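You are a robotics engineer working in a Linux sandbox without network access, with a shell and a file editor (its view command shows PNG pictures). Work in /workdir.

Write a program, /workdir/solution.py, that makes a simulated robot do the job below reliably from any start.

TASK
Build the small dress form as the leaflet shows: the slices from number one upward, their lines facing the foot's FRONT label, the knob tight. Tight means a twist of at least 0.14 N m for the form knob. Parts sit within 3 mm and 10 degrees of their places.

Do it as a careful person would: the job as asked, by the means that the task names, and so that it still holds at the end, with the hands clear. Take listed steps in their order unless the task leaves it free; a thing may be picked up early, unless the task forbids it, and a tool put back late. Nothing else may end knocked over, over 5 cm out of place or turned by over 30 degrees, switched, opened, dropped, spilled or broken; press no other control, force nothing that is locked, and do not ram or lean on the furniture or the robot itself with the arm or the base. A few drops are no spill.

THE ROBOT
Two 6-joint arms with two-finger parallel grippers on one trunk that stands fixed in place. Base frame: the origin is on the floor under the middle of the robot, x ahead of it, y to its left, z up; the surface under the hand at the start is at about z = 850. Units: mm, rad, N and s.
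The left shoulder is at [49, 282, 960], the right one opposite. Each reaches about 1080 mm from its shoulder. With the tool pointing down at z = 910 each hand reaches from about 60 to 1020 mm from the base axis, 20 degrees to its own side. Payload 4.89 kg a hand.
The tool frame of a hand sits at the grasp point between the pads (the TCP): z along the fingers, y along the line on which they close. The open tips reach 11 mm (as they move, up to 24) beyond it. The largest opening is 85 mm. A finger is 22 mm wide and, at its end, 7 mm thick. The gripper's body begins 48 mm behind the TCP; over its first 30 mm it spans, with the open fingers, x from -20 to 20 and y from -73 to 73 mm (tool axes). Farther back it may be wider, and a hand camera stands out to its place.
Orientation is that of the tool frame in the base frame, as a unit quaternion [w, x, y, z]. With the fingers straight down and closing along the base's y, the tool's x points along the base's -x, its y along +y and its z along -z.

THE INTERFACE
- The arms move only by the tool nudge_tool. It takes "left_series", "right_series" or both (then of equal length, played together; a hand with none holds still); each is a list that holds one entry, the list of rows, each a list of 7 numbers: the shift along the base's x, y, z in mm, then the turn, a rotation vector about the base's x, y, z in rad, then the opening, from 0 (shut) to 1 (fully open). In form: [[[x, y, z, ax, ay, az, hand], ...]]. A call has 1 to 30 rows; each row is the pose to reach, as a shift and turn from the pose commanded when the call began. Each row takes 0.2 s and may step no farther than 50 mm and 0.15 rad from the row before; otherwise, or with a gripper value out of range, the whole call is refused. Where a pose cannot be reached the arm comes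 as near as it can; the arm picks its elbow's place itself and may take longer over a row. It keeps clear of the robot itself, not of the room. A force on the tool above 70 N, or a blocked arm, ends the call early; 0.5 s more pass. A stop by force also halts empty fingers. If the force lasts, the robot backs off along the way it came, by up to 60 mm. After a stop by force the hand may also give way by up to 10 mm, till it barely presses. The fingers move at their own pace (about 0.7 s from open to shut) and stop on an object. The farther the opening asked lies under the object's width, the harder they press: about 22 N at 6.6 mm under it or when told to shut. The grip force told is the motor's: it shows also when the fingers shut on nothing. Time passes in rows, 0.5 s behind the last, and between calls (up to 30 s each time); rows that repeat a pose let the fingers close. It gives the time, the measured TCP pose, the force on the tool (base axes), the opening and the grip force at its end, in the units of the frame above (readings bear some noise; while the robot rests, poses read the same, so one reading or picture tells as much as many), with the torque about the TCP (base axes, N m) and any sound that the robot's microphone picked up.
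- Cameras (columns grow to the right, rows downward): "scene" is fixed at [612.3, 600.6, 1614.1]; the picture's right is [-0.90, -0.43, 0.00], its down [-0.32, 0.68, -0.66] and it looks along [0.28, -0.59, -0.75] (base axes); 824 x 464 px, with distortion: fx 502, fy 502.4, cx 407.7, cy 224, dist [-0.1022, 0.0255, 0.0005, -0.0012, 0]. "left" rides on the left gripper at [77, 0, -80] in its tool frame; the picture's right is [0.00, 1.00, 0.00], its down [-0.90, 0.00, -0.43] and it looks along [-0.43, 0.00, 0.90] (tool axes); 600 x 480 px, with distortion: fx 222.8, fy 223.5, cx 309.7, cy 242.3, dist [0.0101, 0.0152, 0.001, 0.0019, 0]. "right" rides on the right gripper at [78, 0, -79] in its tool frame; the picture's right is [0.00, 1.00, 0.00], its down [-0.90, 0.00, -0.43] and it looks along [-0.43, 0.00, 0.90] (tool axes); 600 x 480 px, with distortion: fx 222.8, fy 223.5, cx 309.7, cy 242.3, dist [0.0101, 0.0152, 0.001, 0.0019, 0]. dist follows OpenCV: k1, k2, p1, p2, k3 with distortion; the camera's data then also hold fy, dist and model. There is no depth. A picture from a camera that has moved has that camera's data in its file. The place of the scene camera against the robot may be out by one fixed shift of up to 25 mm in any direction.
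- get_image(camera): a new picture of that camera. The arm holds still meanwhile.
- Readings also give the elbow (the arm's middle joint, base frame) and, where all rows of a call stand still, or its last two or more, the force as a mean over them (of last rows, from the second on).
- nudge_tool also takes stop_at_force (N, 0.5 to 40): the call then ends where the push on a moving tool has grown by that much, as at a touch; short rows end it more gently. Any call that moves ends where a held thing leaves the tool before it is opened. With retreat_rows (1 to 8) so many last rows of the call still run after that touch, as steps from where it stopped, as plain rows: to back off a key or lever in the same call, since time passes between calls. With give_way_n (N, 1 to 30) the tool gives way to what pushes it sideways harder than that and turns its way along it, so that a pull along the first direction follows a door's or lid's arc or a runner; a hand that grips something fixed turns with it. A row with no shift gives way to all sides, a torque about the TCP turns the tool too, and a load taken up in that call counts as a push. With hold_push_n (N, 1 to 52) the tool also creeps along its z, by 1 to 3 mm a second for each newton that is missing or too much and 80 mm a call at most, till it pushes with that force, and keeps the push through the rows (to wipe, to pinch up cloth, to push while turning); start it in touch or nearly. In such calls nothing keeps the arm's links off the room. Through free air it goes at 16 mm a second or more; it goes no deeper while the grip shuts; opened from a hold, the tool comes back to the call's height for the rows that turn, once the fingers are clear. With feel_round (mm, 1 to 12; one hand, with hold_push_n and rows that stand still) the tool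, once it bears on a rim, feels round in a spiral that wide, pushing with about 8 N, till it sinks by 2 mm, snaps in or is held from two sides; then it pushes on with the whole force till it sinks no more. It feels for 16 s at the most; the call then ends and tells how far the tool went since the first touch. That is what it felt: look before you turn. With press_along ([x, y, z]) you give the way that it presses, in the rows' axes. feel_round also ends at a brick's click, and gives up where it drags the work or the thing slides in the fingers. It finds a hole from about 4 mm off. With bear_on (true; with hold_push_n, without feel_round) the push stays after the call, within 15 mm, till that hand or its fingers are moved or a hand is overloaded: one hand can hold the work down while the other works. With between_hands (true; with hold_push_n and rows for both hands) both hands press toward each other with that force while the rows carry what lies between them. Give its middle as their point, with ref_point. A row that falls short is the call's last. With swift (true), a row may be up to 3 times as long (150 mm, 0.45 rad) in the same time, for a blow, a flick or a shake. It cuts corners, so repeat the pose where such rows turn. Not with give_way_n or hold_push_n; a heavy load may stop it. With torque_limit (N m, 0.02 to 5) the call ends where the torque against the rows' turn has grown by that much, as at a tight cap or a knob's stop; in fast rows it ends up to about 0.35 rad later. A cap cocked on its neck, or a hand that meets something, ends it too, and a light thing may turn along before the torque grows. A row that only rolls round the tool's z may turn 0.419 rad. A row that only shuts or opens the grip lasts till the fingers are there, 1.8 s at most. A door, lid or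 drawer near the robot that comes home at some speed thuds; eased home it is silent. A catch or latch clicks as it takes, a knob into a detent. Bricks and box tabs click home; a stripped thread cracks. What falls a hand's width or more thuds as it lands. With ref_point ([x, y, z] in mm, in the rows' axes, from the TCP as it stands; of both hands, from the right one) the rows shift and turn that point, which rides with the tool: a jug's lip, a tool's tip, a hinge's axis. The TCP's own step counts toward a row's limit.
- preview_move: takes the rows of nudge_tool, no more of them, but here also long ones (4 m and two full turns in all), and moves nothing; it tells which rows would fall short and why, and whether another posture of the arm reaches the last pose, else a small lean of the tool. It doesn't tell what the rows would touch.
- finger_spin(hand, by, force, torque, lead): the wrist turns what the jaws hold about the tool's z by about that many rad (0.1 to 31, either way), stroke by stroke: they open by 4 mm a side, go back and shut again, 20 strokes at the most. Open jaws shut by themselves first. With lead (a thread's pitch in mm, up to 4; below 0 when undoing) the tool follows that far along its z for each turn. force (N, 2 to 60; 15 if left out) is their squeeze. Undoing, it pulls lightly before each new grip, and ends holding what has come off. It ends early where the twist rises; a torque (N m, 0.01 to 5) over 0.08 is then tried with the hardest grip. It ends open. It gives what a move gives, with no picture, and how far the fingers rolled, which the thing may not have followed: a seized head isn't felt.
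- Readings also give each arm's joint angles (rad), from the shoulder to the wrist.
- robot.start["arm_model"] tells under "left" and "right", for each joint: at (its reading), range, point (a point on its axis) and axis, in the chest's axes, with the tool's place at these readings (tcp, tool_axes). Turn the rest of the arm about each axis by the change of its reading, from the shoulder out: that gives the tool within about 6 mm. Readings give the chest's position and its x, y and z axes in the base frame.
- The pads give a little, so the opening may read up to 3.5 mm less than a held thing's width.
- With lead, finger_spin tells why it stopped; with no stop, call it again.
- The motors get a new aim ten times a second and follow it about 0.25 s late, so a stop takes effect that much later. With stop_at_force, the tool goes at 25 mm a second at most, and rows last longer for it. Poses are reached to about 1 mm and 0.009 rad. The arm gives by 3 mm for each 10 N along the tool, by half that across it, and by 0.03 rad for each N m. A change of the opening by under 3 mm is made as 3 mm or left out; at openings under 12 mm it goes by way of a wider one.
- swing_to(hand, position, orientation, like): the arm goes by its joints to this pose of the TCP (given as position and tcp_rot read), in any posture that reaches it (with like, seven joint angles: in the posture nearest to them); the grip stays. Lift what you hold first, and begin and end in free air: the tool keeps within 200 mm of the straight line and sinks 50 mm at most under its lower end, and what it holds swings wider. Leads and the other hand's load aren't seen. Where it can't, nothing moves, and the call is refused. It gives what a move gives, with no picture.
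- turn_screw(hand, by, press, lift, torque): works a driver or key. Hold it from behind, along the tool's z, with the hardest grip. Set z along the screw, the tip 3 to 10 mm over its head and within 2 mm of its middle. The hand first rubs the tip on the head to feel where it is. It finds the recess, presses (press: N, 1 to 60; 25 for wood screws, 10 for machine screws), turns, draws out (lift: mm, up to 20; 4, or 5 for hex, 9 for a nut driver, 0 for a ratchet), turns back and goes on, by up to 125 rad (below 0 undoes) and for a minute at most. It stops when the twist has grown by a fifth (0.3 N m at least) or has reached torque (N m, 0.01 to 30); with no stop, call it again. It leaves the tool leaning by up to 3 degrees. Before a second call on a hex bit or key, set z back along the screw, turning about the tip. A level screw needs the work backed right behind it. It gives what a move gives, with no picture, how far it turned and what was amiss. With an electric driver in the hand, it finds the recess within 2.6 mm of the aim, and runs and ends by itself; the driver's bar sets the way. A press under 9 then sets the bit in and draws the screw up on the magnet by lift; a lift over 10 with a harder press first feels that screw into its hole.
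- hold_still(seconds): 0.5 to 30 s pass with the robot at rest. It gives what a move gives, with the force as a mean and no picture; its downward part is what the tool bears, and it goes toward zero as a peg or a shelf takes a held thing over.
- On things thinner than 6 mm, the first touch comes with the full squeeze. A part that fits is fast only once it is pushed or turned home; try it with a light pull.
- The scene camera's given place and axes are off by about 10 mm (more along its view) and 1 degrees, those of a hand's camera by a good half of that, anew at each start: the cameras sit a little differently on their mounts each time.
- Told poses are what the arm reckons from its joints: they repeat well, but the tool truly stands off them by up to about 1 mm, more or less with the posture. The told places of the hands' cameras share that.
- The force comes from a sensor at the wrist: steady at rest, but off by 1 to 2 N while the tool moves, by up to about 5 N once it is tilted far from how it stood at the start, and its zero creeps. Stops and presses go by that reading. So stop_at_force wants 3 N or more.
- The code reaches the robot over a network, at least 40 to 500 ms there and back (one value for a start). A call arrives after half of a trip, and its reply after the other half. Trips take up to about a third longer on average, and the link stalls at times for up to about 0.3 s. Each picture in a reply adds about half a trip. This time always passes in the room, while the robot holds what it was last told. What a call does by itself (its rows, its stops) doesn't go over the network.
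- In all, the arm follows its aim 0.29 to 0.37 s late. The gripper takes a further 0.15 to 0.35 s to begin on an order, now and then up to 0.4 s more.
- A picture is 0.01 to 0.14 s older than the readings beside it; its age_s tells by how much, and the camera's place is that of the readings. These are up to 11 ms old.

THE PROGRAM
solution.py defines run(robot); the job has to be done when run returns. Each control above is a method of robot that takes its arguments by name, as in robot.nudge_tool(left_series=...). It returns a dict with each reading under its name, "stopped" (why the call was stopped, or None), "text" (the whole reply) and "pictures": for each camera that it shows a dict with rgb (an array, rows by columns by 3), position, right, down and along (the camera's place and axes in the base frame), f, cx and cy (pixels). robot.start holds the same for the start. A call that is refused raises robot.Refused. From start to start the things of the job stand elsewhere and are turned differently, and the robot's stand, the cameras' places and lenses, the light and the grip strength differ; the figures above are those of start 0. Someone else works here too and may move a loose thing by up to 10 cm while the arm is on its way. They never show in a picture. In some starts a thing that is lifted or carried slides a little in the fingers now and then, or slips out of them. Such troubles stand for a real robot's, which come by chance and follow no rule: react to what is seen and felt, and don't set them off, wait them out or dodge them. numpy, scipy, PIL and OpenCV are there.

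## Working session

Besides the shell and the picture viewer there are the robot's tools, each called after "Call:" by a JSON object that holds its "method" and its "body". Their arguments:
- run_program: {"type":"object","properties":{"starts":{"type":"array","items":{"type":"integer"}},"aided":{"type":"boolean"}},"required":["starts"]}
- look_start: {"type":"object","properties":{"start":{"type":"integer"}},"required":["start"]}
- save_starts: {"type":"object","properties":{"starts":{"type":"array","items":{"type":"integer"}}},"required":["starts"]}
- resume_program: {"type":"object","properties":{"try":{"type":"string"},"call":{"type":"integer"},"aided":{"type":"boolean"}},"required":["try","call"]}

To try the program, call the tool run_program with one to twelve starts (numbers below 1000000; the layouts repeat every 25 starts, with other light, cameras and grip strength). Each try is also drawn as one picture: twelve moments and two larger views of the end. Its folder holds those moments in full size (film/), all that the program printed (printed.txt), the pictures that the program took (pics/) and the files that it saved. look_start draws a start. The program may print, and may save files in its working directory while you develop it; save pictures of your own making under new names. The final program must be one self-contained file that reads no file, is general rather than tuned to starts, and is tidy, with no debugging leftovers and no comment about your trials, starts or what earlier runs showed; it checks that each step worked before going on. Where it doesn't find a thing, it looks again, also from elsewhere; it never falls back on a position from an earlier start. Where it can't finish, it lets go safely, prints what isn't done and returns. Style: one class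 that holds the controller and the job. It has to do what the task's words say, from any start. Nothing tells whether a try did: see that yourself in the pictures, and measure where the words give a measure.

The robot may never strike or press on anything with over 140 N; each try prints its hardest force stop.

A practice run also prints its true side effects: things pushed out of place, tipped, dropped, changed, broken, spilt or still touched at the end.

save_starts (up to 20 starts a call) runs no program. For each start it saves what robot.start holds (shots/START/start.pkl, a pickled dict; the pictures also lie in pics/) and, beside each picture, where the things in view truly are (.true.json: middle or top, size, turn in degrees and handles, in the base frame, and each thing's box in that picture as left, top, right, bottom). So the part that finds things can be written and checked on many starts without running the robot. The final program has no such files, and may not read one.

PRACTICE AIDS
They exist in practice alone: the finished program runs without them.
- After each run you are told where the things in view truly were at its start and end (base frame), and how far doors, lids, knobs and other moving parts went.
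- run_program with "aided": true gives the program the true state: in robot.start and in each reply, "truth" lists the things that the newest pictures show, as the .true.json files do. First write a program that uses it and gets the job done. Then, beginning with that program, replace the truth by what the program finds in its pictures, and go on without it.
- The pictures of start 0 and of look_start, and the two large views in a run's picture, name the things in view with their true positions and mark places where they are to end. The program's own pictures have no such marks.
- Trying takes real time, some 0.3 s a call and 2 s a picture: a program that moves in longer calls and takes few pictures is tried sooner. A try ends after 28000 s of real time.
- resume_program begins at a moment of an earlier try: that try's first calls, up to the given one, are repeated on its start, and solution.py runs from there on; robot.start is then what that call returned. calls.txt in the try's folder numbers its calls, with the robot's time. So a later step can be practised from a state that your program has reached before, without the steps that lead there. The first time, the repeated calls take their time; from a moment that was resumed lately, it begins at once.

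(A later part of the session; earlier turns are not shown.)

View /workdir/pics/a.png

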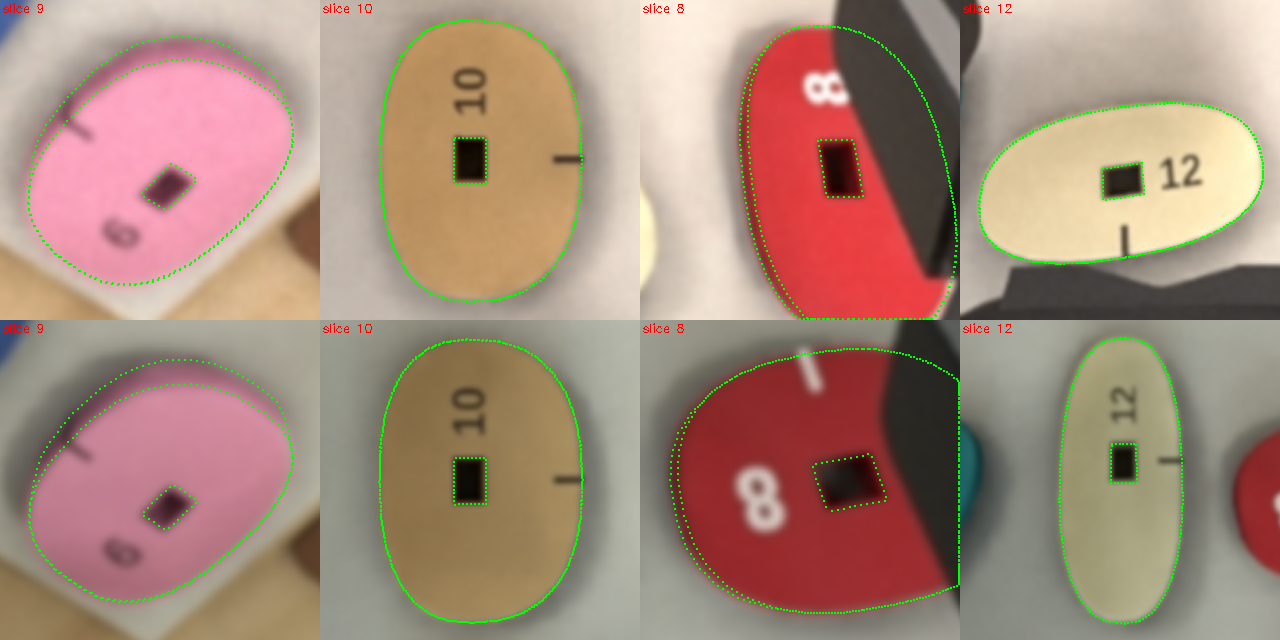

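```bash
cd /workdir && ls && wc -l src/*.py && cat src/a_head.py
```

```text
cal.pkl
cal2.pkl
common.py
det.pkl
dev.py
dry.py
e1.py
e2.py
e3.py
e4.py
fuzz.py
fuzz.txt
fz2.py
g1.py
geo.py
geo2.py
geo3.py
kin.py
kn.py
kv.py
lastfits.py
lg.sh
lib.py
log.txt
mk.sh
mont.py
off.py
pics
pk.py
runs
shots
sl.py
solution.py
src
src_v1
st.py
start0
t1.py
t10.py
t11.py
t12.py
t13.py
t14.py
t15.py
t16.py
t17.py
t18.py
t19.py
t2.py
t20.py
t21.py
t22.py
t23.py
t24.py
t25.py
t26.py
t27.py
t28.py
t29.py
t3.py
t30.py
t31.py
t32.py
t33.py
t34.py
t35.py
t36.py
t4.py
t5.py
t6.py
t7.py
t8.py
t9.py
tab.py
th.py
  728 src/a_head.py
  741 src/b_class.py
   63 src/b_test.py
    1 src/state.py
   28 src/x1.py
   10 src/x2.py
   14 src/x3.py
   89 src/z_dev.py
 1674 total
"""Builds the small dress form: pole, stem, hem plate, slices 1 to 13, neck, cap and knob.

Units are mm, rad, N and s. A pose is a 4 x 4 matrix. A part's frame sits in the middle of its
top face, with x along its slot and its front line toward -y; the foot's frame likewise sits at
the mouth of its socket, with the FRONT label toward -y. The pole's frame sits at its lower end.
"""
from itertools import islice, product
from types import SimpleNamespace

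import cv2
import numpy as np
from scipy.optimize import least_squares
from scipy.spatial import ConvexHull
from scipy.spatial.distance import cdist
from scipy.spatial.transform import Rotation

UP = np.array([0.0, 0.0, 1.0])
LEVELLY = np.array([1.0, 1.0, 0.0])     # keeps the level part of a shift
SIDE = {'left': 1, 'right': -1}
OTHER = {'left': 'right', 'right': 'left'}

# Half length, depth behind and in front of the slot, height, and colour against the white board.
PARTS = {
    'foot': (17.0, 17.0, 17.0, 24.0, (0.30, 0.31, 0.33)),
    'stem': (13.4, 13.4, 13.4, 20.0, (0.55, 0.43, 0.37)),
    'hem plate': (40.0, 25.0, 25.0, 10.0, (0.48, 0.36, 0.31)),
    'slice 1': (42.0, 28.0, 26.3, 12.85, (0.27, 0.27, 0.30)),
    'slice 2': (43.5, 31.0, 26.0, 12.85, (0.56, 0.40, 0.77)),
    'slice 3': (42.0, 29.0, 26.0, 12.85, (0.33, 0.49, 0.85)),
    'slice 4': (38.4, 25.2, 24.8, 12.85, (0.27, 0.74, 0.79)),
    'slice 5': (33.9, 21.0, 23.0, 12.85, (0.46, 0.72, 0.42)),
    'slice 6': (31.0, 19.2, 21.8, 12.85, (1.03, 0.92, 0.29)),
    'slice 7': (32.5, 20.0, 23.2, 12.85, (1.03, 0.58, 0.25)),
    'slice 8': (35.0, 21.7, 26.0, 12.85, (0.93, 0.27, 0.31)),
    'slice 9': (37.5, 23.0, 33.0, 12.85, (1.09, 0.76, 0.93)),
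    'slice 10': (39.0, 25.0, 31.0, 12.85, (0.93, 0.78, 0.56)),
    'slice 11': (42.0, 25.0, 25.0, 12.85, (0.68, 0.71, 0.76)),
    'slice 12': (45.0, 22.0, 20.0, 12.85, (1.12, 1.13, 0.98)),
    'slice 13': (33.0, 18.1, 16.9, 12.85, (1.12, 1.16, 1.22)),
    'neck': (14.3, 14.3, 14.3, 16.3, (1.00, 0.85, 0.61)),
    'neck cap': (16.6, 16.6, 16.6, 10.0, (0.76, 0.60, 0.28)),
    'knob': (13.0, 13.0, 13.0, 25.0, (0.45, 0.33, 0.28)),
}
STACK = list(PARTS)[1:-1]
ORDER = ['pole', *STACK, 'knob']
REVERSIBLE = ('stem', 'neck')
GLARE = (0.9, 1.0, 1.15)
SLOT = (6.35, 4.35)         # half sizes of the slot in every part
POLE_LENGTH = 264.0         # with its stud
STUD = 10.5
SOCKET_DEPTH = 24.0
FOOT_HEIGHT = 34.0
BOARD = (126.0, 426.0)      # half sizes of the white board
TABLE = 850.0
LEVEL = TABLE + 9.0         # the top of the board
LEANS = (55, 60, 48, 40, 25, 0, -25, -35, -42)   # of the fingers from straight down, in degrees
KNOB_HEADING = 72           # of the fingers as they take the knob for a stroke, in degrees
STROKE = np.pi / 2
TIGHT = 0.14                # the least twist of a tight knob, in N m
FEELS = ((0, 0), (0, 0), (1.5, 0), (-1.5, 0), (0, 1.5), (0, -1.5))     # offsets for tries at a fit
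TRIES = 5                   # for each part
ARM_RADIUS = 65.0
HOVER = 55.0                # the height above a part from which the hand comes down

# Camera places on each hand's side of the board: x, y and z from its middle, heading and lean.
SURVEY = [(-55, 200, 250, 180, -15), (-15, 400, 220, 90, 55), (-5, 260, 180, 90, 25), (15, 120, 200, 90, 55),
          (55, 230, 180, 60, 40), (-25, 260, 200, 130, 0), (-75, 280, 180, 180, 0), (-25, 220, 210, -110, 0)]
SEARCH = [(-150, 160, 330, 180, 0), (-40, 420, 280, 90, 45), (-60, 400, 300, 180, -10), (20, 170, 300, 180, -15),
          (90, 250, 280, 90, 40)]


def pose_of(position=(0, 0, 0), rotation=np.eye(3)):
    pose = np.eye(4)
    pose[:3, :3], pose[:3, 3] = rotation, position
    return pose


def turn(vector):
    return cv2.Rodrigues(np.asarray(vector, float))[0]


def turn_vector(rotation):
    return Rotation.from_matrix(rotation).as_rotvec()


def apply(pose, points):
    return np.asarray(points, float) @ pose[:3, :3].T + pose[:3, 3]


def shifted(pose, by):
    return pose_of(pose[:3, 3] + by, pose[:3, :3])


def flat_pose(position, yaw):
    return pose_of(position, turn(yaw * UP))


def yaw_of(pose):
    return np.arctan2(pose[1, 0] - pose[0, 1], pose[0, 0] + pose[1, 1])


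def tilt_of(pose):
    return np.arccos(np.clip(pose[2, 2], -1, 1))


def distance(a, b):
    return np.linalg.norm(a[:3, 3] - b[:3, 3])


def pointing(heading, lean):
    """Tool axes with the fingers leaning from straight down toward a heading (both in degrees).
    The camera is on the upper side for a positive lean."""
    heading, lean = np.radians([heading, lean])
    ahead = np.array([np.cos(heading), np.sin(heading), 0])
    x, z = np.cos(lean) * ahead + np.sin(lean) * UP, np.sin(lean) * ahead - np.cos(lean) * UP
    return np.column_stack([x, np.cross(z, x), z])


def ring(length, back, front, z, power=2.0, count=32):
    angle = np.arange(count) * 2 * np.pi / count
    x, y = (np.sign(v) * np.abs(v) ** (2 / power) for v in (np.cos(angle), np.sin(angle)))
    return np.column_stack([length * x, np.where(y > 0, back, front) * y, np.full(count, z)])


def rectangle(x, y, z):
    return np.array([[x, y, z], [-x, y, z], [-x, -y, z], [x, -y, z]], float)


def pole_shape(start=0.0):
    """The pole from this height up: its bar and its stud."""
    foot = [rectangle(6, 4, min(start, 247))] if start else [rectangle(4.5, 2.5, 0), rectangle(6, 4, 3)]
    bar = foot + [rectangle(6, 4, 249), rectangle(4.5, 2.5, 253)]
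    stud = [ring(r, r, r, z, count=12) for r, z in ((3, 253), (3, 263), (2, POLE_LENGTH))]
    return ([np.vstack(bar)] if start < 250 else []) + [np.vstack(stud)], []


def shape_of(name):
    """The convex solids of a part, as clouds of corners, and the closed curves on its top."""
    length, back, front, height = PARTS[name][:4]

    def rings(*levels):
        return np.vstack([ring(length - inset, back - inset, front - inset, -depth, 2.0 if length == back else 2.43)
                          for inset, depth in levels])
    if name == 'knob':
        return [rings((7, 0), (0, 7), (0, height - 1), (1, height))], []
    solids = [rings((1, 0), (0, 1), (0, height - 1), (1, height))]
    if name == 'foot':
        solids.append(np.vstack([ring(r, r, r, z, count=48) for r, z in ((53, -height), (55, -height - 2), (55, -FOOT_HEIGHT))]))
    return solids, [rectangle(*SLOT, 0), rings((0, 0.6))]


HALF_TURN = flat_pose((0, 0, 0), np.pi)
REST = [np.vstack([rectangle(5, 20, 0), rectangle(5, 20, -11)])], [rectangle(5, 20, 0)]
SHAPES = {'pole': pole_shape(), **{name: shape_of(name) for name in PARTS}}


def lowest(name, pose):
    return apply(pose, np.vstack(SHAPES[name][0]))[:, 2].min()


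def middle_of(name, pose):
    return apply(pose, (POLE_LENGTH if name == 'pole' else -PARTS[name][3]) / 2 * UP)


def finger_reach(width):
    """How far the finger tips stand beyond the TCP at an opening."""
    return 11 + 0.93 * (np.sqrt(57.15 ** 2 - (width / 2 - 4.9) ** 2) - 43)


def hand_boxes(width):
    """Boxes (lowest and highest corner, tool axes) round the fingers, the body and the camera."""
    tip, pad = finger_reach(width), width / 2
    boxes = []
    for x, inner, outer, back, front in ((11, pad, pad + 8, tip - 20, tip), (11, pad, pad + 16, tip - 42, tip - 20),
                                         (20, pad - 4, pad + 27, tip - 60, tip - 42)):
        boxes += [[(-x, inner, back), (x, outer, front)], [(-x, -outer, back), (x, -inner, front)]]
    boxes += [[(-20, -73, -100), (20, 73, -48)], [(-40, -45, -200), (40, 45, -78)],
              [(-55, -25, -118), (-30, 25, -78)], [(62, -14, -120), (98, 14, -79)], [(40, -14, -130), (62, 14, -90)]]
    return np.array(boxes, float)


def corners(boxes):
    return np.where(np.array(list(product((0, 1), repeat=3)))[:, None], boxes[:, 1], boxes[:, 0]).reshape(-1, 3)


def backed(tool, by=100.0):
    """A tool pose drawn back level from where its fingers point."""
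    return shifted(tool, np.append(-by * tool[:2, 2] / np.linalg.norm(tool[:2, 2]), 0))


def swung(pose, point, angle):
    """A pose turned about the upright through a point."""
    return flat_pose(point, angle) @ shifted(pose, -np.asarray(point))


def between(start, end, step, angle=0.12):
    """Evenly spaced poses from just after start up to end."""
    shift, rotation = end[:3, 3] - start[:3, 3], turn_vector(end[:3, :3] @ start[:3, :3].T)
    count = int(max(np.linalg.norm(shift) / step, np.linalg.norm(rotation) / angle)) + 1
    return [pose_of(start[:3, 3] + share * shift, turn(share * rotation) @ start[:3, :3])
            for share in np.arange(1, count + 1) / count]


def filled(solids):
    """Points all through some convex solids."""
    clouds = []
    for solid in solids:
        axes = [np.linspace(low + 0.1, high - 0.1, int((high - low) / 7) + 2) for low, high in zip(solid.min(0), solid.max(0))]
        grid, planes = np.stack(np.meshgrid(*axes), -1).reshape(-1, 3), ConvexHull(solid).equations
        rims = [solid + (solid.mean(0) - solid) * UP * share for share in (0, 1)]
        clouds += rims + [grid[(grid @ planes[:, :3].T + planes[:, 3]).max(1) < 0]]
    return np.vstack(clouds)


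PAD = np.array(list(product(range(-11, 12, 2), [0.0], range(-34, 1, 2))))      # from the middle of a finger's tip
CLOUDS = {name: filled(shape[0]) for name, shape in SHAPES.items()}


def box_gap(points, boxes):
    """The least distance between some points and some boxes, up to 30 mm."""
    points = points[((points > boxes[:, 0].min(0) - 30) & (points < boxes[:, 1].max(0) + 30)).all(1)]
    outside = np.maximum(np.maximum(boxes[:, None, 0] - points, points - boxes[:, None, 1]), 0)
    return np.sqrt((outside ** 2).sum(2).min(initial=900))


def grips_for(name, pose, cramped=False):
    """Ways to take a part as it lies, each with the tool's pose in the part's frame. Where it is
    cramped, they also include shallow grips and those off its middle."""
    axis = np.abs(pose[2, :3]).argmax()
    rolls = name == 'pole' or PARTS[name][0] == PARTS[name][1]
    up, along = np.eye(3)[axis] * np.sign(pose[2, axis]), np.eye(3)[2 if rolls and axis != 2 else int(axis == 0)]
    lying = np.column_stack([along, np.cross(up, along), up])
    points = np.vstack(SHAPES[name][0]) @ lying
    low, high = points.min(0), points.max(0)
    if name == 'pole':
        ways = product([180], (30, 40), (-7, -1, 2.5), (0, 25, -25), (16, 7))
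    elif rolls and axis == 2 and cramped:
        ways = product(range(0, 360, 10), LEANS, (2.5, min(high[2] - low[2] - 5, 12)), (0, -6, 6), [6])
    elif rolls and axis == 2:
        ways = product(range(0, 360, 15), LEANS, (5, 8) if name in REVERSIBLE else [2.5], [0], [16])
    elif rolls:
        ways = product((0, 180), LEANS, (2.5, 5), (0, -5, -9), [6 if cramped else 16])
    elif cramped:
        ways = product((0, 180, 90, 270), LEANS, (2.5, 5), (0, -9, 9, -18, 18), [3])
    else:
        ways = product((0, 180, 90, 270), LEANS, (2.5, 5), (0, -10, 10), (16, 7))
    grips = []
    for heading, lean, gap, ahead, gape in ways:
        rotation = pointing(heading, lean)
        width = np.ptp(points @ rotation[:, 1])
        pad = PAD @ rotation.T + finger_reach(width) * rotation[:, 2]
        lift = low[2] + gap - pad[:, 2].min()
        touch = pad[(pad[:, 2] + lift > low[2]) & (pad[:, 2] + lift < min(high[2], low[2] + 18))].mean(0)
        position = (low + high) / 2 - touch + ahead * np.copysign(1, lean) * pointing(heading, 0)[:, 0]
        if width + gape < 88:
            grips.append(SimpleNamespace(
                name=name, pose=pose_of(rotation=lying) @ pose_of((*position[:2], lift), rotation), width=width, lean=lean,
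                opening=min(width + gape, 85), cost=0.8 * gap - gape / 9 + abs(ahead) / 4 + width / 4))
    return grips


def project(view, points):
    """Pixels of base frame points."""
    local = (np.asarray(points, float) - view.camera[:3, 3]) @ view.camera[:3, :3]
    depth = np.maximum(local[..., 2], 0.2 * np.linalg.norm(local, axis=-1))
    x, y = local[..., 0] / depth, local[..., 1] / depth
    k1, k2, p1, p2, k3 = view.dist
    r = np.minimum(x * x + y * y, 4)
    gain = 1 + r * (k1 + r * (k2 + r * k3))
    bent = [x * gain + 2 * p1 * x * y + p2 * (r + 2 * x * x), y * gain + p1 * (r + 2 * y * y) + 2 * p2 * x * y]
    return np.stack(bent, -1) * view.focal + view.centre


def sight_point(view, pixel, level, normal=UP):
    """The point that a pixel shows on the plane which lies at this level along a normal."""
    flat = cv2.undistortPoints(((pixel - view.centre) / view.focal).reshape(1, 1, 2), np.eye(3), view.dist)
    eye, ray = view.camera[:3, 3], view.camera[:3, :3] @ [*flat.ravel(), 1]
    return eye + ray * (level - eye @ normal) / (ray @ normal)


def sample(image, pixels):
    pixels = np.asarray(pixels, np.float32)
    grid = pixels if pixels.ndim == 3 else pixels[None]
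    values = cv2.remap(image, grid, None, cv2.INTER_LINEAR, borderMode=cv2.BORDER_CONSTANT)
    return values if pixels.ndim == 3 else values[0]


def hide(view, points):
    """Masks what lies behind the hull of these points."""
    hull = cv2.convexHull(project(view, points).round().astype(np.int32))
    cv2.fillConvexPoly(view.free, hull, 0)
    cv2.polylines(view.free, [hull], True, 0, 4)


def contour(view, shape, pose, spacing=3.0):
    """Points along the edges that a part shows, with their pixels and normals in the picture."""
    solids, curves = shape
    loops = []
    for solid in solids:
        points = apply(pose, solid)
        hull = cv2.convexHull(project(view, points).astype(np.float32), returnPoints=False)
        loops.append(points[hull.ravel()])
    if (view.camera[:3, 3] - pose[:3, 3]) @ pose[:3, 2] > 0.25 * distance(view.camera, pose):
        loops += [apply(pose, curve) for curve in curves]
    if not loops:
        return np.zeros((1, 3)), np.zeros((1, 2)), np.zeros((1, 2))
    start, end = np.vstack(loops), np.vstack([np.roll(loop, -1, 0) for loop in loops])
    span = project(view, end) - project(view, start)
    length = np.linalg.norm(span, axis=1) + 1e-6
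    total = np.cumsum(length)
    along = np.arange(spacing / 2, total[-1], spacing)
    i = np.searchsorted(total, along)
    points = end[i] + ((total[i] - along) / length[i])[:, None] * (start - end)[i]
    return points, project(view, points), span[i, ::-1] * [1, -1] / length[i, None]


def edge_strength(view, pixels, normals, offsets):
< truncated lines 403-534 >
...wn = top_view(view, LEVEL, 6.0)[:2]
    colours = colours[shown] if shown.any() else np.full((1, 3), 200.0)
    return np.median(colours[colours.min(1) >= np.percentile(colours.min(1), 75)], axis=0)


def peaks(score, size, least):
    """Cells at which a score has a peak, the highest first."""
    cells = np.argwhere((score == cv2.dilate(score, np.ones((size, size)))) & (score > least))
    return cells[np.argsort(-score[tuple(cells.T)])]


def slot_at(view, point):
    """Pose of the slot near a point and the colour round it, or None if there is no slot."""
    steps = np.arange(-14, 14.1, 0.5)
    x, y = np.meshgrid(steps, steps, indexing='ij')
    radius = np.hypot(x, y)
    for _ in range(2):
        colours, shown = patch(view, pose_of(point), steps, steps)
        if shown[radius < 10].mean() < 0.95:
            return None
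        rim = (radius > 9.5) & (radius < 12) & shown
        tone = colours.max(2)
        face, floor = np.median(tone[rim]), np.percentile(tone[radius < 6], 15)
        if face + 12 < 1.3 * (floor + 12):
            return None
        dark = np.clip((face - tone) / (face - floor) * 2 - 0.5, 0, 1) * (radius < 9.5)
        point = point + np.array([(dark * x).sum(), (dark * y).sum(), 0]) / dark.sum()
    yaws = np.radians(np.arange(0, 180, 10))[:, None, None]
    u, v = x * np.cos(yaws) + y * np.sin(yaws), y * np.cos(yaws) - x * np.sin(yaws)
    slots = (np.abs(u) < SLOT[0]) & (np.abs(v) < SLOT[1])
    overlap = np.minimum(slots, dark).sum((1, 2)) / np.maximum(slots, dark).sum((1, 2))
    if overlap.max() < 0.55 or np.ptp(np.percentile(tone[rim], [20, 80])) > face - floor:
        return None
    return flat_pose(point, yaws[overlap.argmax()].item()), np.median(colours[rim], axis=0)


def rested(name, rotation, view, pixel, level):
    """The pose with this rotation whose origin shows at a pixel and which rests on a level."""
    return pose_of(sight_point(view, pixel, level - lowest(name, pose_of(rotation=rotation))), rotation)


def best_fit(name, guesses, views, lean=0.02):
    """The best score and pose from these guesses; floating or sunken poses count less."""
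    best = (0.0, guesses[0])
    for guess in guesses:
        pose, share = fit(SHAPES[name], guess, views, (5, 5, 4, lean, lean, 0.3))
        miss = abs(lowest(name, pose) - (LEVEL + TABLE) / 2)
        best = max(best, (share - 0.02 * max(0, miss - 10), pose), key=lambda entry: entry[0])
        if best[0] > 0.8 and lean < 0.1:
            break
    return best


def find_slotted(view, wanted=None):
    """Sightings (score, name, pose) of the parts that lie slot up, or of one wanted part."""
    colours, shown, xs, ys = top_view(view, LEVEL + 13)
    tone = np.log(colours.max(2) + 12) * shown
    depth = cv2.GaussianBlur(cv2.morphologyEx(tone, cv2.MORPH_BLACKHAT, np.ones((13, 13))) * shown, (0, 0), 1.8)
    sightings = []
    for i, j in peaks(depth, 7, 0.12)[:60]:
        slot = slot_at(view, np.array([xs[i], ys[j], LEVEL + 13]))
        if slot is None:
            continue
        rotation, pixel, guesses = slot[0][:3, :3], project(view, slot[0][:3, 3]), []
        misses = {name: colour_miss(name, slot[1], view.white) * (0.6 if name == 'neck cap' else 1)
                  for name in ['foot', *STACK]}
        likely = sorted((name for name in misses if misses[name] < 0.45), key=lambda name: (name != wanted, misses[name]))[:4]
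        if not likely or wanted not in (None, likely[0]):
            continue
        for name in likely:
            flat = [faced(name, rested(name, rotation, view, pixel, z), [view]) for z in (LEVEL, LEVEL - 7)]
            score, pose = best_fit(name, flat, [view])
            guesses.append((score - 0.6 * misses[name], name, pose))
        if max(guess[0] for guess in guesses) < 0.6:
            for name in likely[:3]:
                leaning = [rested(name, turn(0.3 * axis) @ rotation, view, pixel, TABLE)
                           for axis in ring(1, 1, 1, 0, count=6)]
                score, pose = best_fit(name, [faced(name, pose, [view]) for pose in leaning], [view], 0.2)
                guesses.append((score - 0.1 - 0.6 * misses[name], name, pose))
        score, name, pose = max(guesses, key=lambda guess: guess[0])
        if score > 0.45 and wanted in (None, name):
            sightings.append((score, name, pose))
    return sightings


def find_by_colour(view, name):
    """Sightings of a part by its colour and outline alone, upright or on its side."""
    length, back, _, height = PARTS[name][:4]
    colours, shown, xs, ys = top_view(view, LEVEL + 10, 2.5)
    alike = (np.exp(-(colour_miss(name, colours, view.white) / 0.25) ** 2) * shown).astype(np.float32)
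    blobs = cv2.GaussianBlur(alike, (0, 0), back / 4) - cv2.GaussianBlur(alike, (0, 0), length / 2)
    spins = [turn(yaw * UP) for yaw in np.radians(np.arange(0, 360 if name == 'knob' else 180, 15))]
    upright = [np.eye(3)] if length == back else spins
    sightings = []
    for i, j in peaks(blobs, 9, 0.15)[:8]:
        pixel, guesses = project(view, (xs[i], ys[j], LEVEL + 10)), []
        for rotations in [upright] + [[spin @ turn((np.pi / 2, 0, 0)) for spin in spins]] * (height > length):
            for z in (LEVEL, LEVEL - 7):
                poses = [shifted(rested(name, rotation, view, pixel, z), height / 2 * rotation[:, 2]) for rotation in rotations]
                poses = [shifted(pose, (z - lowest(name, pose)) * UP) for pose in poses]
                guesses.append(scan(SHAPES[name], poses, view, (1500 + 50 * length) / distance(view.camera, poses[0])))
        for guess in guesses:
            score, pose = best_fit(name, [guess], [view])
            if score > 0.5:
                sightings.append((score - 0.1 * (tilt_of(pose) > 1), name, pose))
    return sightings


def edge_pair(views, point):
    """Middle and direction of the long pair of edges, a pole's width apart, that best shows in all
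    views in the level plane through a point."""
    steps = np.arange(-420, 421, 1.5)
    size, edges, seen = len(steps), 0, 1
    for view in views:
        colours, shown = patch(view, pose_of(point), steps, steps)
        away = np.hypot(*np.meshgrid(*(steps + (point - view.camera[:3, 3])[:2, None]), indexing='ij'))
        shown = cv2.erode((shown & (away < 2 * (view.camera[2, 3] - point[2]))).astype(np.uint8), np.ones((5, 5)))
        dx, dy = np.gradient(np.log(colours + 30), axis=(0, 1))
        products = np.stack([dx * dx, 2 * dx * dy, dy * dy]).sum(3)
        edges, seen = edges + shown * products / (products[0] + products[2] + 0.003), seen + shown
    bands = []
    for yaw in np.radians(np.arange(180)):
        across = np.tensordot([np.sin(yaw) ** 2, -np.sin(yaw) * np.cos(yaw), np.cos(yaw) ** 2], edges / seen, 1)
        spin = cv2.getRotationMatrix2D(((size - 1) / 2,) * 2, 90 - np.degrees(yaw), 1)
        image = cv2.warpAffine(across.astype(np.float32), spin, (size, size))
        inside = np.minimum(np.roll(image, 4, 0), np.roll(image, -4, 0)) - 0.3 * image
        score = cv2.blur(inside, (165, 1))
        row, column = np.unravel_index(score.argmax(), score.shape)
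        j, i = cv2.invertAffineTransform(spin) @ [column, row, 1]
        bands.append((score.max(), steps[0] + 1.5 * i, steps[0] + 1.5 * j, yaw))
    _, x, y, yaw = max(bands)
    return point + (x, y, 0), yaw


def find_pole(views, centre):
    """Sightings of the pole, lying on its rests or on the board round this point."""
    sightings = []
    for height in (20, 8):
        middle, yaw = edge_pair(views, centre + height * UP)
        for end in (0, np.pi):
            rotation = turn((yaw + end + np.pi / 2) * UP) @ turn((np.pi / 2, 0, 0))
            pose = pose_of(middle - 4 * UP - POLE_LENGTH / 2 * rotation[:, 2], rotation)
            pose = fit(SHAPES['pole'], pose, views, (2, 2, 2, 0.02, 0.02, 0.02), (3, 2))[0]
            pose = max((pose @ pose_of(slide * UP) for slide in np.arange(-40, 40, 1.5)), key=lambda p: pole_ends(p, views))
            pose, share = fit(SHAPES['pole'], pose, views, (2, 2, 2, 0.02, 0.02, 0.02), (2, 1.5, 1.5))
            sightings.append(((share + pole_ends(pose, views)) / 2, 'pole', pose))
    return sightings


def pole_ends(pose, views):
    """How well the two ends of the pole match the pictures at this pose."""
    scores = [np.zeros(1)]
    for view in views:
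        points, pixels, normals = contour(view, SHAPES['pole'], pose, 1.5)
        along = (points - pose[:3, 3]) @ pose[:3, 2]
        ends = ((along < 4) | (along > 248)) & (sample(view.free, pixels) > 0)
        if ends.any():
            strength, clear = edge_strength(view, pixels[ends], normals[ends], np.zeros(1))
            scores.append(np.minimum(strength[:, 0] / clear / 2, 1))
    return np.concatenate(scores).mean()


def find_rests(pole, views):
    """Poses of the two blocks on which the pole lies."""
    rests = []
    for along in (48, 208):
        guess = flat_pose((*apply(pole, along * UP)[:2], LEVEL + 11), np.arctan2(pole[1, 2], pole[0, 2]))
        near = sorted(views, key=lambda view: distance(view.camera, guess))[:8]
        rests.append(best_of(fit(REST, guess @ pose_of((slide, 0, 0)), near, (3, 3, 0.1, 0.001, 0.001, 0.02), (3, 2, 1.5))
                             for slide in range(-18, 19, 6))[0])
    return rests


def near_views(views, name, pose):
    """Those views that show a place from near by."""
    middle = middle_of(name, pose)
    shown = [view for view in views if sample(view.free, project(view, middle[None]))[0]]
    ranges = [np.linalg.norm(view.camera[:3, 3] - middle) for view in shown]
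    return [view for view, away in zip(shown, ranges) if away < min(ranges) + 170]


def sunken(name, pose, board):
    """How deep a part at this pose would lie in the table or the board."""
    x, y, z = apply(np.linalg.inv(board) @ pose, np.vstack(SHAPES[name][0])).T
    inside = np.minimum(BOARD[0] - np.abs(x), BOARD[1] - np.abs(y)) - 4
    return max(0, TABLE - LEVEL - z.min(), np.minimum(inside, -z).max())


def refined(name, pose, views, board, reaches):
    """A part's pose from all these views together, and how well it matches; a sunken pose counts less."""
    pose = fit(SHAPES[name], pose, views, (5, 5, 4, 0.15, 0.15, 0.2), reaches)[0]
    pose, share = fit(SHAPES[name], faced(name, pose, views), views, (3, 3, 3, 0.1, 0.1, 0.1), (2, 1.5, 1.5))
    return pose, share - 0.03 * max(0, sunken(name, pose, board) - 2)


def best_refined(name, guesses, views, board):
    """The best refined pose from these guesses; a poor match is tried leaning and shifted every way."""
    pose, share = best_of(refined(name, guess, views, board, reaches) for guess in guesses for reaches in ((5, 4, 3, 2, 2), (2, 2)))
    for _ in range(3 if name != 'foot' else 0):
        if not 0.25 < share < 0.7:
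            break
        near = [pose_of(pose[:3, 3] + shift * axis, turn(lean * axis) @ pose[:3, :3])
                for axis in ring(1, 1, 1, 0, count=6) for shift, lean in ((0, 0.25), (3, 0))]
        other, better = best_of(refined(name, shifted(guess, sunken(name, guess, board) * UP), views, board, (3, 2))
                                for guess in near)
        if better < share + 0.02:
            break
        pose, share = other, better
    return pose, share


def levelled(name, pose):
    """A pose without a tilt or a height above the board or table that is too small to be real,
    and without the roll of a round part on its side."""
    axis = pose[:3, 2]
    if abs(axis[2]) < 0.3 and PARTS[name][0] == PARTS[name][1]:
        rotation = turn((np.arctan2(axis[1], axis[0]) + np.pi / 2) * UP) @ turn((np.pi / 2, 0, 0))
    elif tilt_of(pose) < (0.2 if name == 'knob' else 0.06):
        rotation = turn(yaw_of(pose) * UP)
    else:
        return pose
    pose = pose_of(middle_of(name, pose) + PARTS[name][3] / 2 * rotation[:, 2], rotation)
    gap = min((lowest(name, pose) - ground for ground in (LEVEL, TABLE)), key=abs)
    return shifted(pose, -gap * UP) if abs(gap) < 1.5 else pose


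def settle(sightings, views, board):
    """One pose for each name: that which best fits all views, with no two things in one place."""
    groups = []
    for score, name, pose in sorted(sightings, key=lambda sighting: -sighting[0]):
        middle = middle_of(name, pose)[:2]
        group = next((g for g in groups if g.name == name and np.linalg.norm(g.middle - middle) < 18), None)
        if group is None:
            groups.append(group := SimpleNamespace(name=name, middle=middle, poses=[], votes=0.0))
        group.poses.append(pose)
        group.votes += score ** 3
    for group in groups:
        group.pose, share = best_refined(group.name, group.poses[:3], near_views(views, group.name, group.poses[0]), board)
        group.score = share + 0.25 * np.tanh(group.votes) if share > 0.4 else 0
    chosen = {}
    for group in sorted(groups, key=lambda group: -group.score):
        middle = middle_of(group.name, group.pose)
        if group.score and group.name not in chosen and all(
                np.linalg.norm(middle - middle_of(*thing)) > 12 for thing in chosen.items()):
            chosen[group.name] = levelled(group.name, group.pose)
    return chosen


def find_board(views, centre):
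    """Pose of the white board, which lies within some 250 mm of this point."""
    xs, ys = np.arange(-390, 391, 3.0), np.arange(-720, 721, 3.0)
    votes = np.zeros((len(xs), len(ys)), np.float32)
    for view in views:
        colours, shown = patch(view, pose_of(centre), xs, ys)
        x, y = np.meshgrid(xs + centre[0] - view.camera[0, 3], ys + centre[1] - view.camera[1, 3], indexing='ij')
        shown &= np.hypot(x, y) < 1.5 * (view.camera[2, 3] - centre[2])
        tint = np.log((colours + 10) / (view.white + 10))
        votes += shown * np.where((np.ptp(tint, axis=2) < 0.1) & (tint.mean(2) > -0.6), 1, -1)
    places = []
    for degrees in np.arange(-15, 15.1, 0.5):
        spin = cv2.getRotationMatrix2D((len(ys) // 2, len(xs) // 2), -degrees, 1)
        image = cv2.warpAffine(np.clip(votes, -2, 2), spin, votes.shape[::-1])
        inner, whole, outer = (cv2.boxFilter(image, -1, [int(size / 3) * 2 + 1 + rim for size in BOARD[::-1]], normalize=False)
                               for rim in (-6, 0, 6))
        score = 2 * whole - 0.95 * inner - outer
        row, column = np.unravel_index(score.argmax(), score.shape)
        places.append((score.max(), np.radians(degrees), xs[row], ys[column]))
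    _, yaw, x, y = max(places)
    return flat_pose(centre, yaw) @ pose_of((x, y, 0))


def slot_marks(view, sightings):
    """Name, place and pixel of each slot that a view shows clearly."""
    marks = []
    for score, name, pose in sightings:
        pose, share = fit(([], [rectangle(*SLOT, 0)]), pose, [view], (2, 2, 0.1, 0.01, 0.01, 0.1), (1.5, 1.5, 1))
        if score > 0.6 and share > 0.6 and tilt_of(pose) < 0.05:
            marks.append(SimpleNamespace(view=view, name=name, place=pose[:3, 3], pixel=project(view, pose[:3, 3])))
    return marks
```

```bash
cd /workdir && sed -n 280,420p src/a_head.py
```

```text
def sample(image, pixels):
    pixels = np.asarray(pixels, np.float32)
    grid = pixels if pixels.ndim == 3 else pixels[None]
    values = cv2.remap(image, grid, None, cv2.INTER_LINEAR, borderMode=cv2.BORDER_CONSTANT)
    return values if pixels.ndim == 3 else values[0]


def hide(view, points):
    """Masks what lies behind the hull of these points."""
    hull = cv2.convexHull(project(view, points).round().astype(np.int32))
    cv2.fillConvexPoly(view.free, hull, 0)
    cv2.polylines(view.free, [hull], True, 0, 4)


def contour(view, shape, pose, spacing=3.0):
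    """Points along the edges that a part shows, with their pixels and normals in the picture."""
    solids, curves = shape
    loops = []
    for solid in solids:
        points = apply(pose, solid)
        hull = cv2.convexHull(project(view, points).astype(np.float32), returnPoints=False)
        loops.append(points[hull.ravel()])
    if (view.camera[:3, 3] - pose[:3, 3]) @ pose[:3, 2] > 0.25 * distance(view.camera, pose):
        loops += [apply(pose, curve) for curve in curves]
    if not loops:
        return np.zeros((1, 3)), np.zeros((1, 2)), np.zeros((1, 2))
    start, end = np.vstack(loops), np.vstack([np.roll(loop, -1, 0) for loop in loops])
    span = project(view, end) - project(view, start)
    length = np.linalg.norm(span, axis=1) + 1e-6
    total = np.cumsum(length)
    along = np.arange(spacing / 2, total[-1], spacing)
    i = np.searchsorted(total, along)
    points = end[i] + ((total[i] - along) / length[i])[:, None] * (start - end)[i]
    return points, project(view, points), span[i, ::-1] * [1, -1] / length[i, None]


def edge_strength(view, pixels, normals, offsets):
    """Colour gradient across an edge at these offsets from it, and the level that counts as clear."""
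    offsets = np.r_[offsets[0] - 0.5, offsets, offsets[-1] + 0.5]
    profile = sample(view.image, pixels[:, None] + offsets[:, None] * normals[:, None])
    return np.linalg.norm(profile[:, 2:] - profile[:, :-2], axis=2), 4 + 0.07 * profile.mean((1, 2))


def fit(shape, pose, views, spread, reaches=(4, 3, 2, 1.5, 1.5)):
    """Moves a part's pose till its edges lie on those in the pictures. spread is how far the pose
    may be out: along x, y, z and about them. Gives the pose and the share of its edges that match."""
    spread, moved, share = np.asarray(spread, float), np.zeros(6), 0.0
    for reach in reaches:
        rows, errors, weights = [], [], []
        for view in views:
            points, pixels, normals = contour(view, shape, pose)
            shown = sample(view.free, pixels) > 0
            if shown.sum() < 10:
                continue
            points, pixels, normals = points[shown], pixels[shown], normals[shown]
            offsets = np.arange(-reach - 1, reach + 1.1, 0.5)
            strength, clear = edge_strength(view, pixels, normals, offsets)
            middle = strength[:, 1:-1]
            peak = (middle >= strength[:, :-2]) & (middle > strength[:, 2:])
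            rank = peak * np.sqrt(middle) * np.exp(-0.5 * (offsets[1:-1] / reach) ** 2)
            best, index = rank.argmax(1) + 1, np.arange(len(points))
            before, top, after = (strength[index, best + k] for k in (-1, 0, 1))
            errors.append(offsets[best] + 0.25 * (before - after) / np.minimum(before - 2 * top + after, -1e-3)
                          * (rank.max(1) > 0))
            weights.append(np.clip(top / clear - 0.4, 0, 1) * (rank.max(1) > 0))
            slope = ((project(view, points[:, None] + 0.1 * np.eye(3)) - pixels[:, None]) * normals[:, None]).sum(2) * 10
            rows.append(np.hstack([slope, np.cross(points - pose[:3, 3], slope)]))
        if not rows:
            return pose, 0.0
        rows, errors, weights = np.vstack(rows), np.concatenate(errors), np.concatenate(weights)
        step = np.zeros(6)
        for _ in range(3):
            trust = weights / (1 + ((errors - rows @ step) / (0.3 * reach)) ** 2)
            step = np.linalg.solve((rows.T * trust) @ rows + np.diag(spread ** -2), (rows.T * trust) @ errors - moved / spread ** 2)
        moved += step
        pose = pose_of(pose[:3, 3] + step[:3], turn(step[3:]) @ pose[:3, :3])
        share = np.mean(np.minimum(2 * weights, 1) * (np.abs(errors - rows @ step) < 0.9))
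    return pose, share


def best_of(fits):
    return max(fits, key=lambda result: result[1])


def scan(shape, poses, view, radius, normal=UP):
    """Of these poses, each shifted across a normal by up to radius pixels, the one whose edges match best."""
    steps = 1.5 * np.arange(-(radius // 1.5), radius // 1.5 + 1)
    shifts = np.stack(np.meshgrid(steps, steps), -1).reshape(-1, 2)
    best = (-1.0, poses[0])
    for pose in poses:
        _, pixels, normals = contour(view, shape, pose, 4.0)
        shown = sample(view.free, pixels) > 0
        if shown.sum() < 10:
            continue
        grid, across = pixels[shown] + shifts[:, None], 1.2 * normals[shown]
        inner, outer = sample(view.image, grid - across), sample(view.image, grid + across)
        score = np.minimum(np.linalg.norm(outer - inner, axis=2) / (20 + 0.1 * (inner + outer).mean(2)), 1).mean(1)
        if score.max() > best[0]:
            pixel = project(view, pose[:3, 3]) + shifts[score.argmax()]
            best = (score.max(), pose_of(sight_point(view, pixel, pose[:3, 3] @ normal, normal), pose[:3, :3]))
    return best[1]


def patch(view, pose, xs, ys):
    """The colours on a grid in a pose's x y plane, and which of them are in view."""
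    x, y = np.meshgrid(xs, ys, indexing='ij')
    pixels = project(view, apply(pose, np.stack([x, y, 0 * x], -1)))
    return sample(view.image, pixels), sample(view.free, pixels) > 0


def colour_miss(name, colour, white):
    """How unlike a part's colour this one is; hue counts more than brightness or glare."""
    looks = [(light, 0) for light in np.arange(-0.5, 0.51, 0.1)]
    looks += [(-0.1, glare) for glare in (0.15, 0.3, 0.45) if name in ('stem', 'hem plate', 'knob')]
    misses = []
    for light, glare in looks:
        expected = np.minimum((np.exp(light) * np.array(PARTS[name][4]) + glare * np.array(GLARE)) * white, 255)
        misses.append(np.hypot(np.linalg.norm(np.log((colour + 20) / (expected + 20)), axis=-1), 0.4 * (light - glare)))
    return np.min(misses, axis=0)


def front_mark(name, pose, view):
    """How clearly the line and number of a slice, or the foot's label, show for this pose."""
    def tone(xs, ys, on=pose):
        colours, shown = patch(view, on, xs, ys)
        return np.log(colours.mean(2) + 30) if shown.mean() > 0.9 else np.full(shown.shape, np.nan)
    if name == 'foot':
        label = tone(np.arange(-26, 27), np.arange(-44, -24), shifted(pose, -SOCKET_DEPTH * UP))
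        return np.array([np.ptp(np.percentile(label, [10, 90]))])
    across = tone(np.arange(-4, 4.1, 0.5), np.arange(2, 6.1) - PARTS[name][2]).mean(1)
    line = np.abs(across[6:11] - (across[0] + across[-1]) / 2).max()
    return np.array([line, 2 * tone(np.arange(13, 25), np.arange(-6, 7)).std()])


def facing(name, pose, views):
    """Above 0 if the marks are where this pose puts them, below 0 if they fit its half turn."""
    if name != 'foot' and not name.startswith('slice'):
        return 1.0
    return sum(np.nansum(front_mark(name, pose, view) - front_mark(name, pose @ HALF_TURN, view)) for view in views)
```

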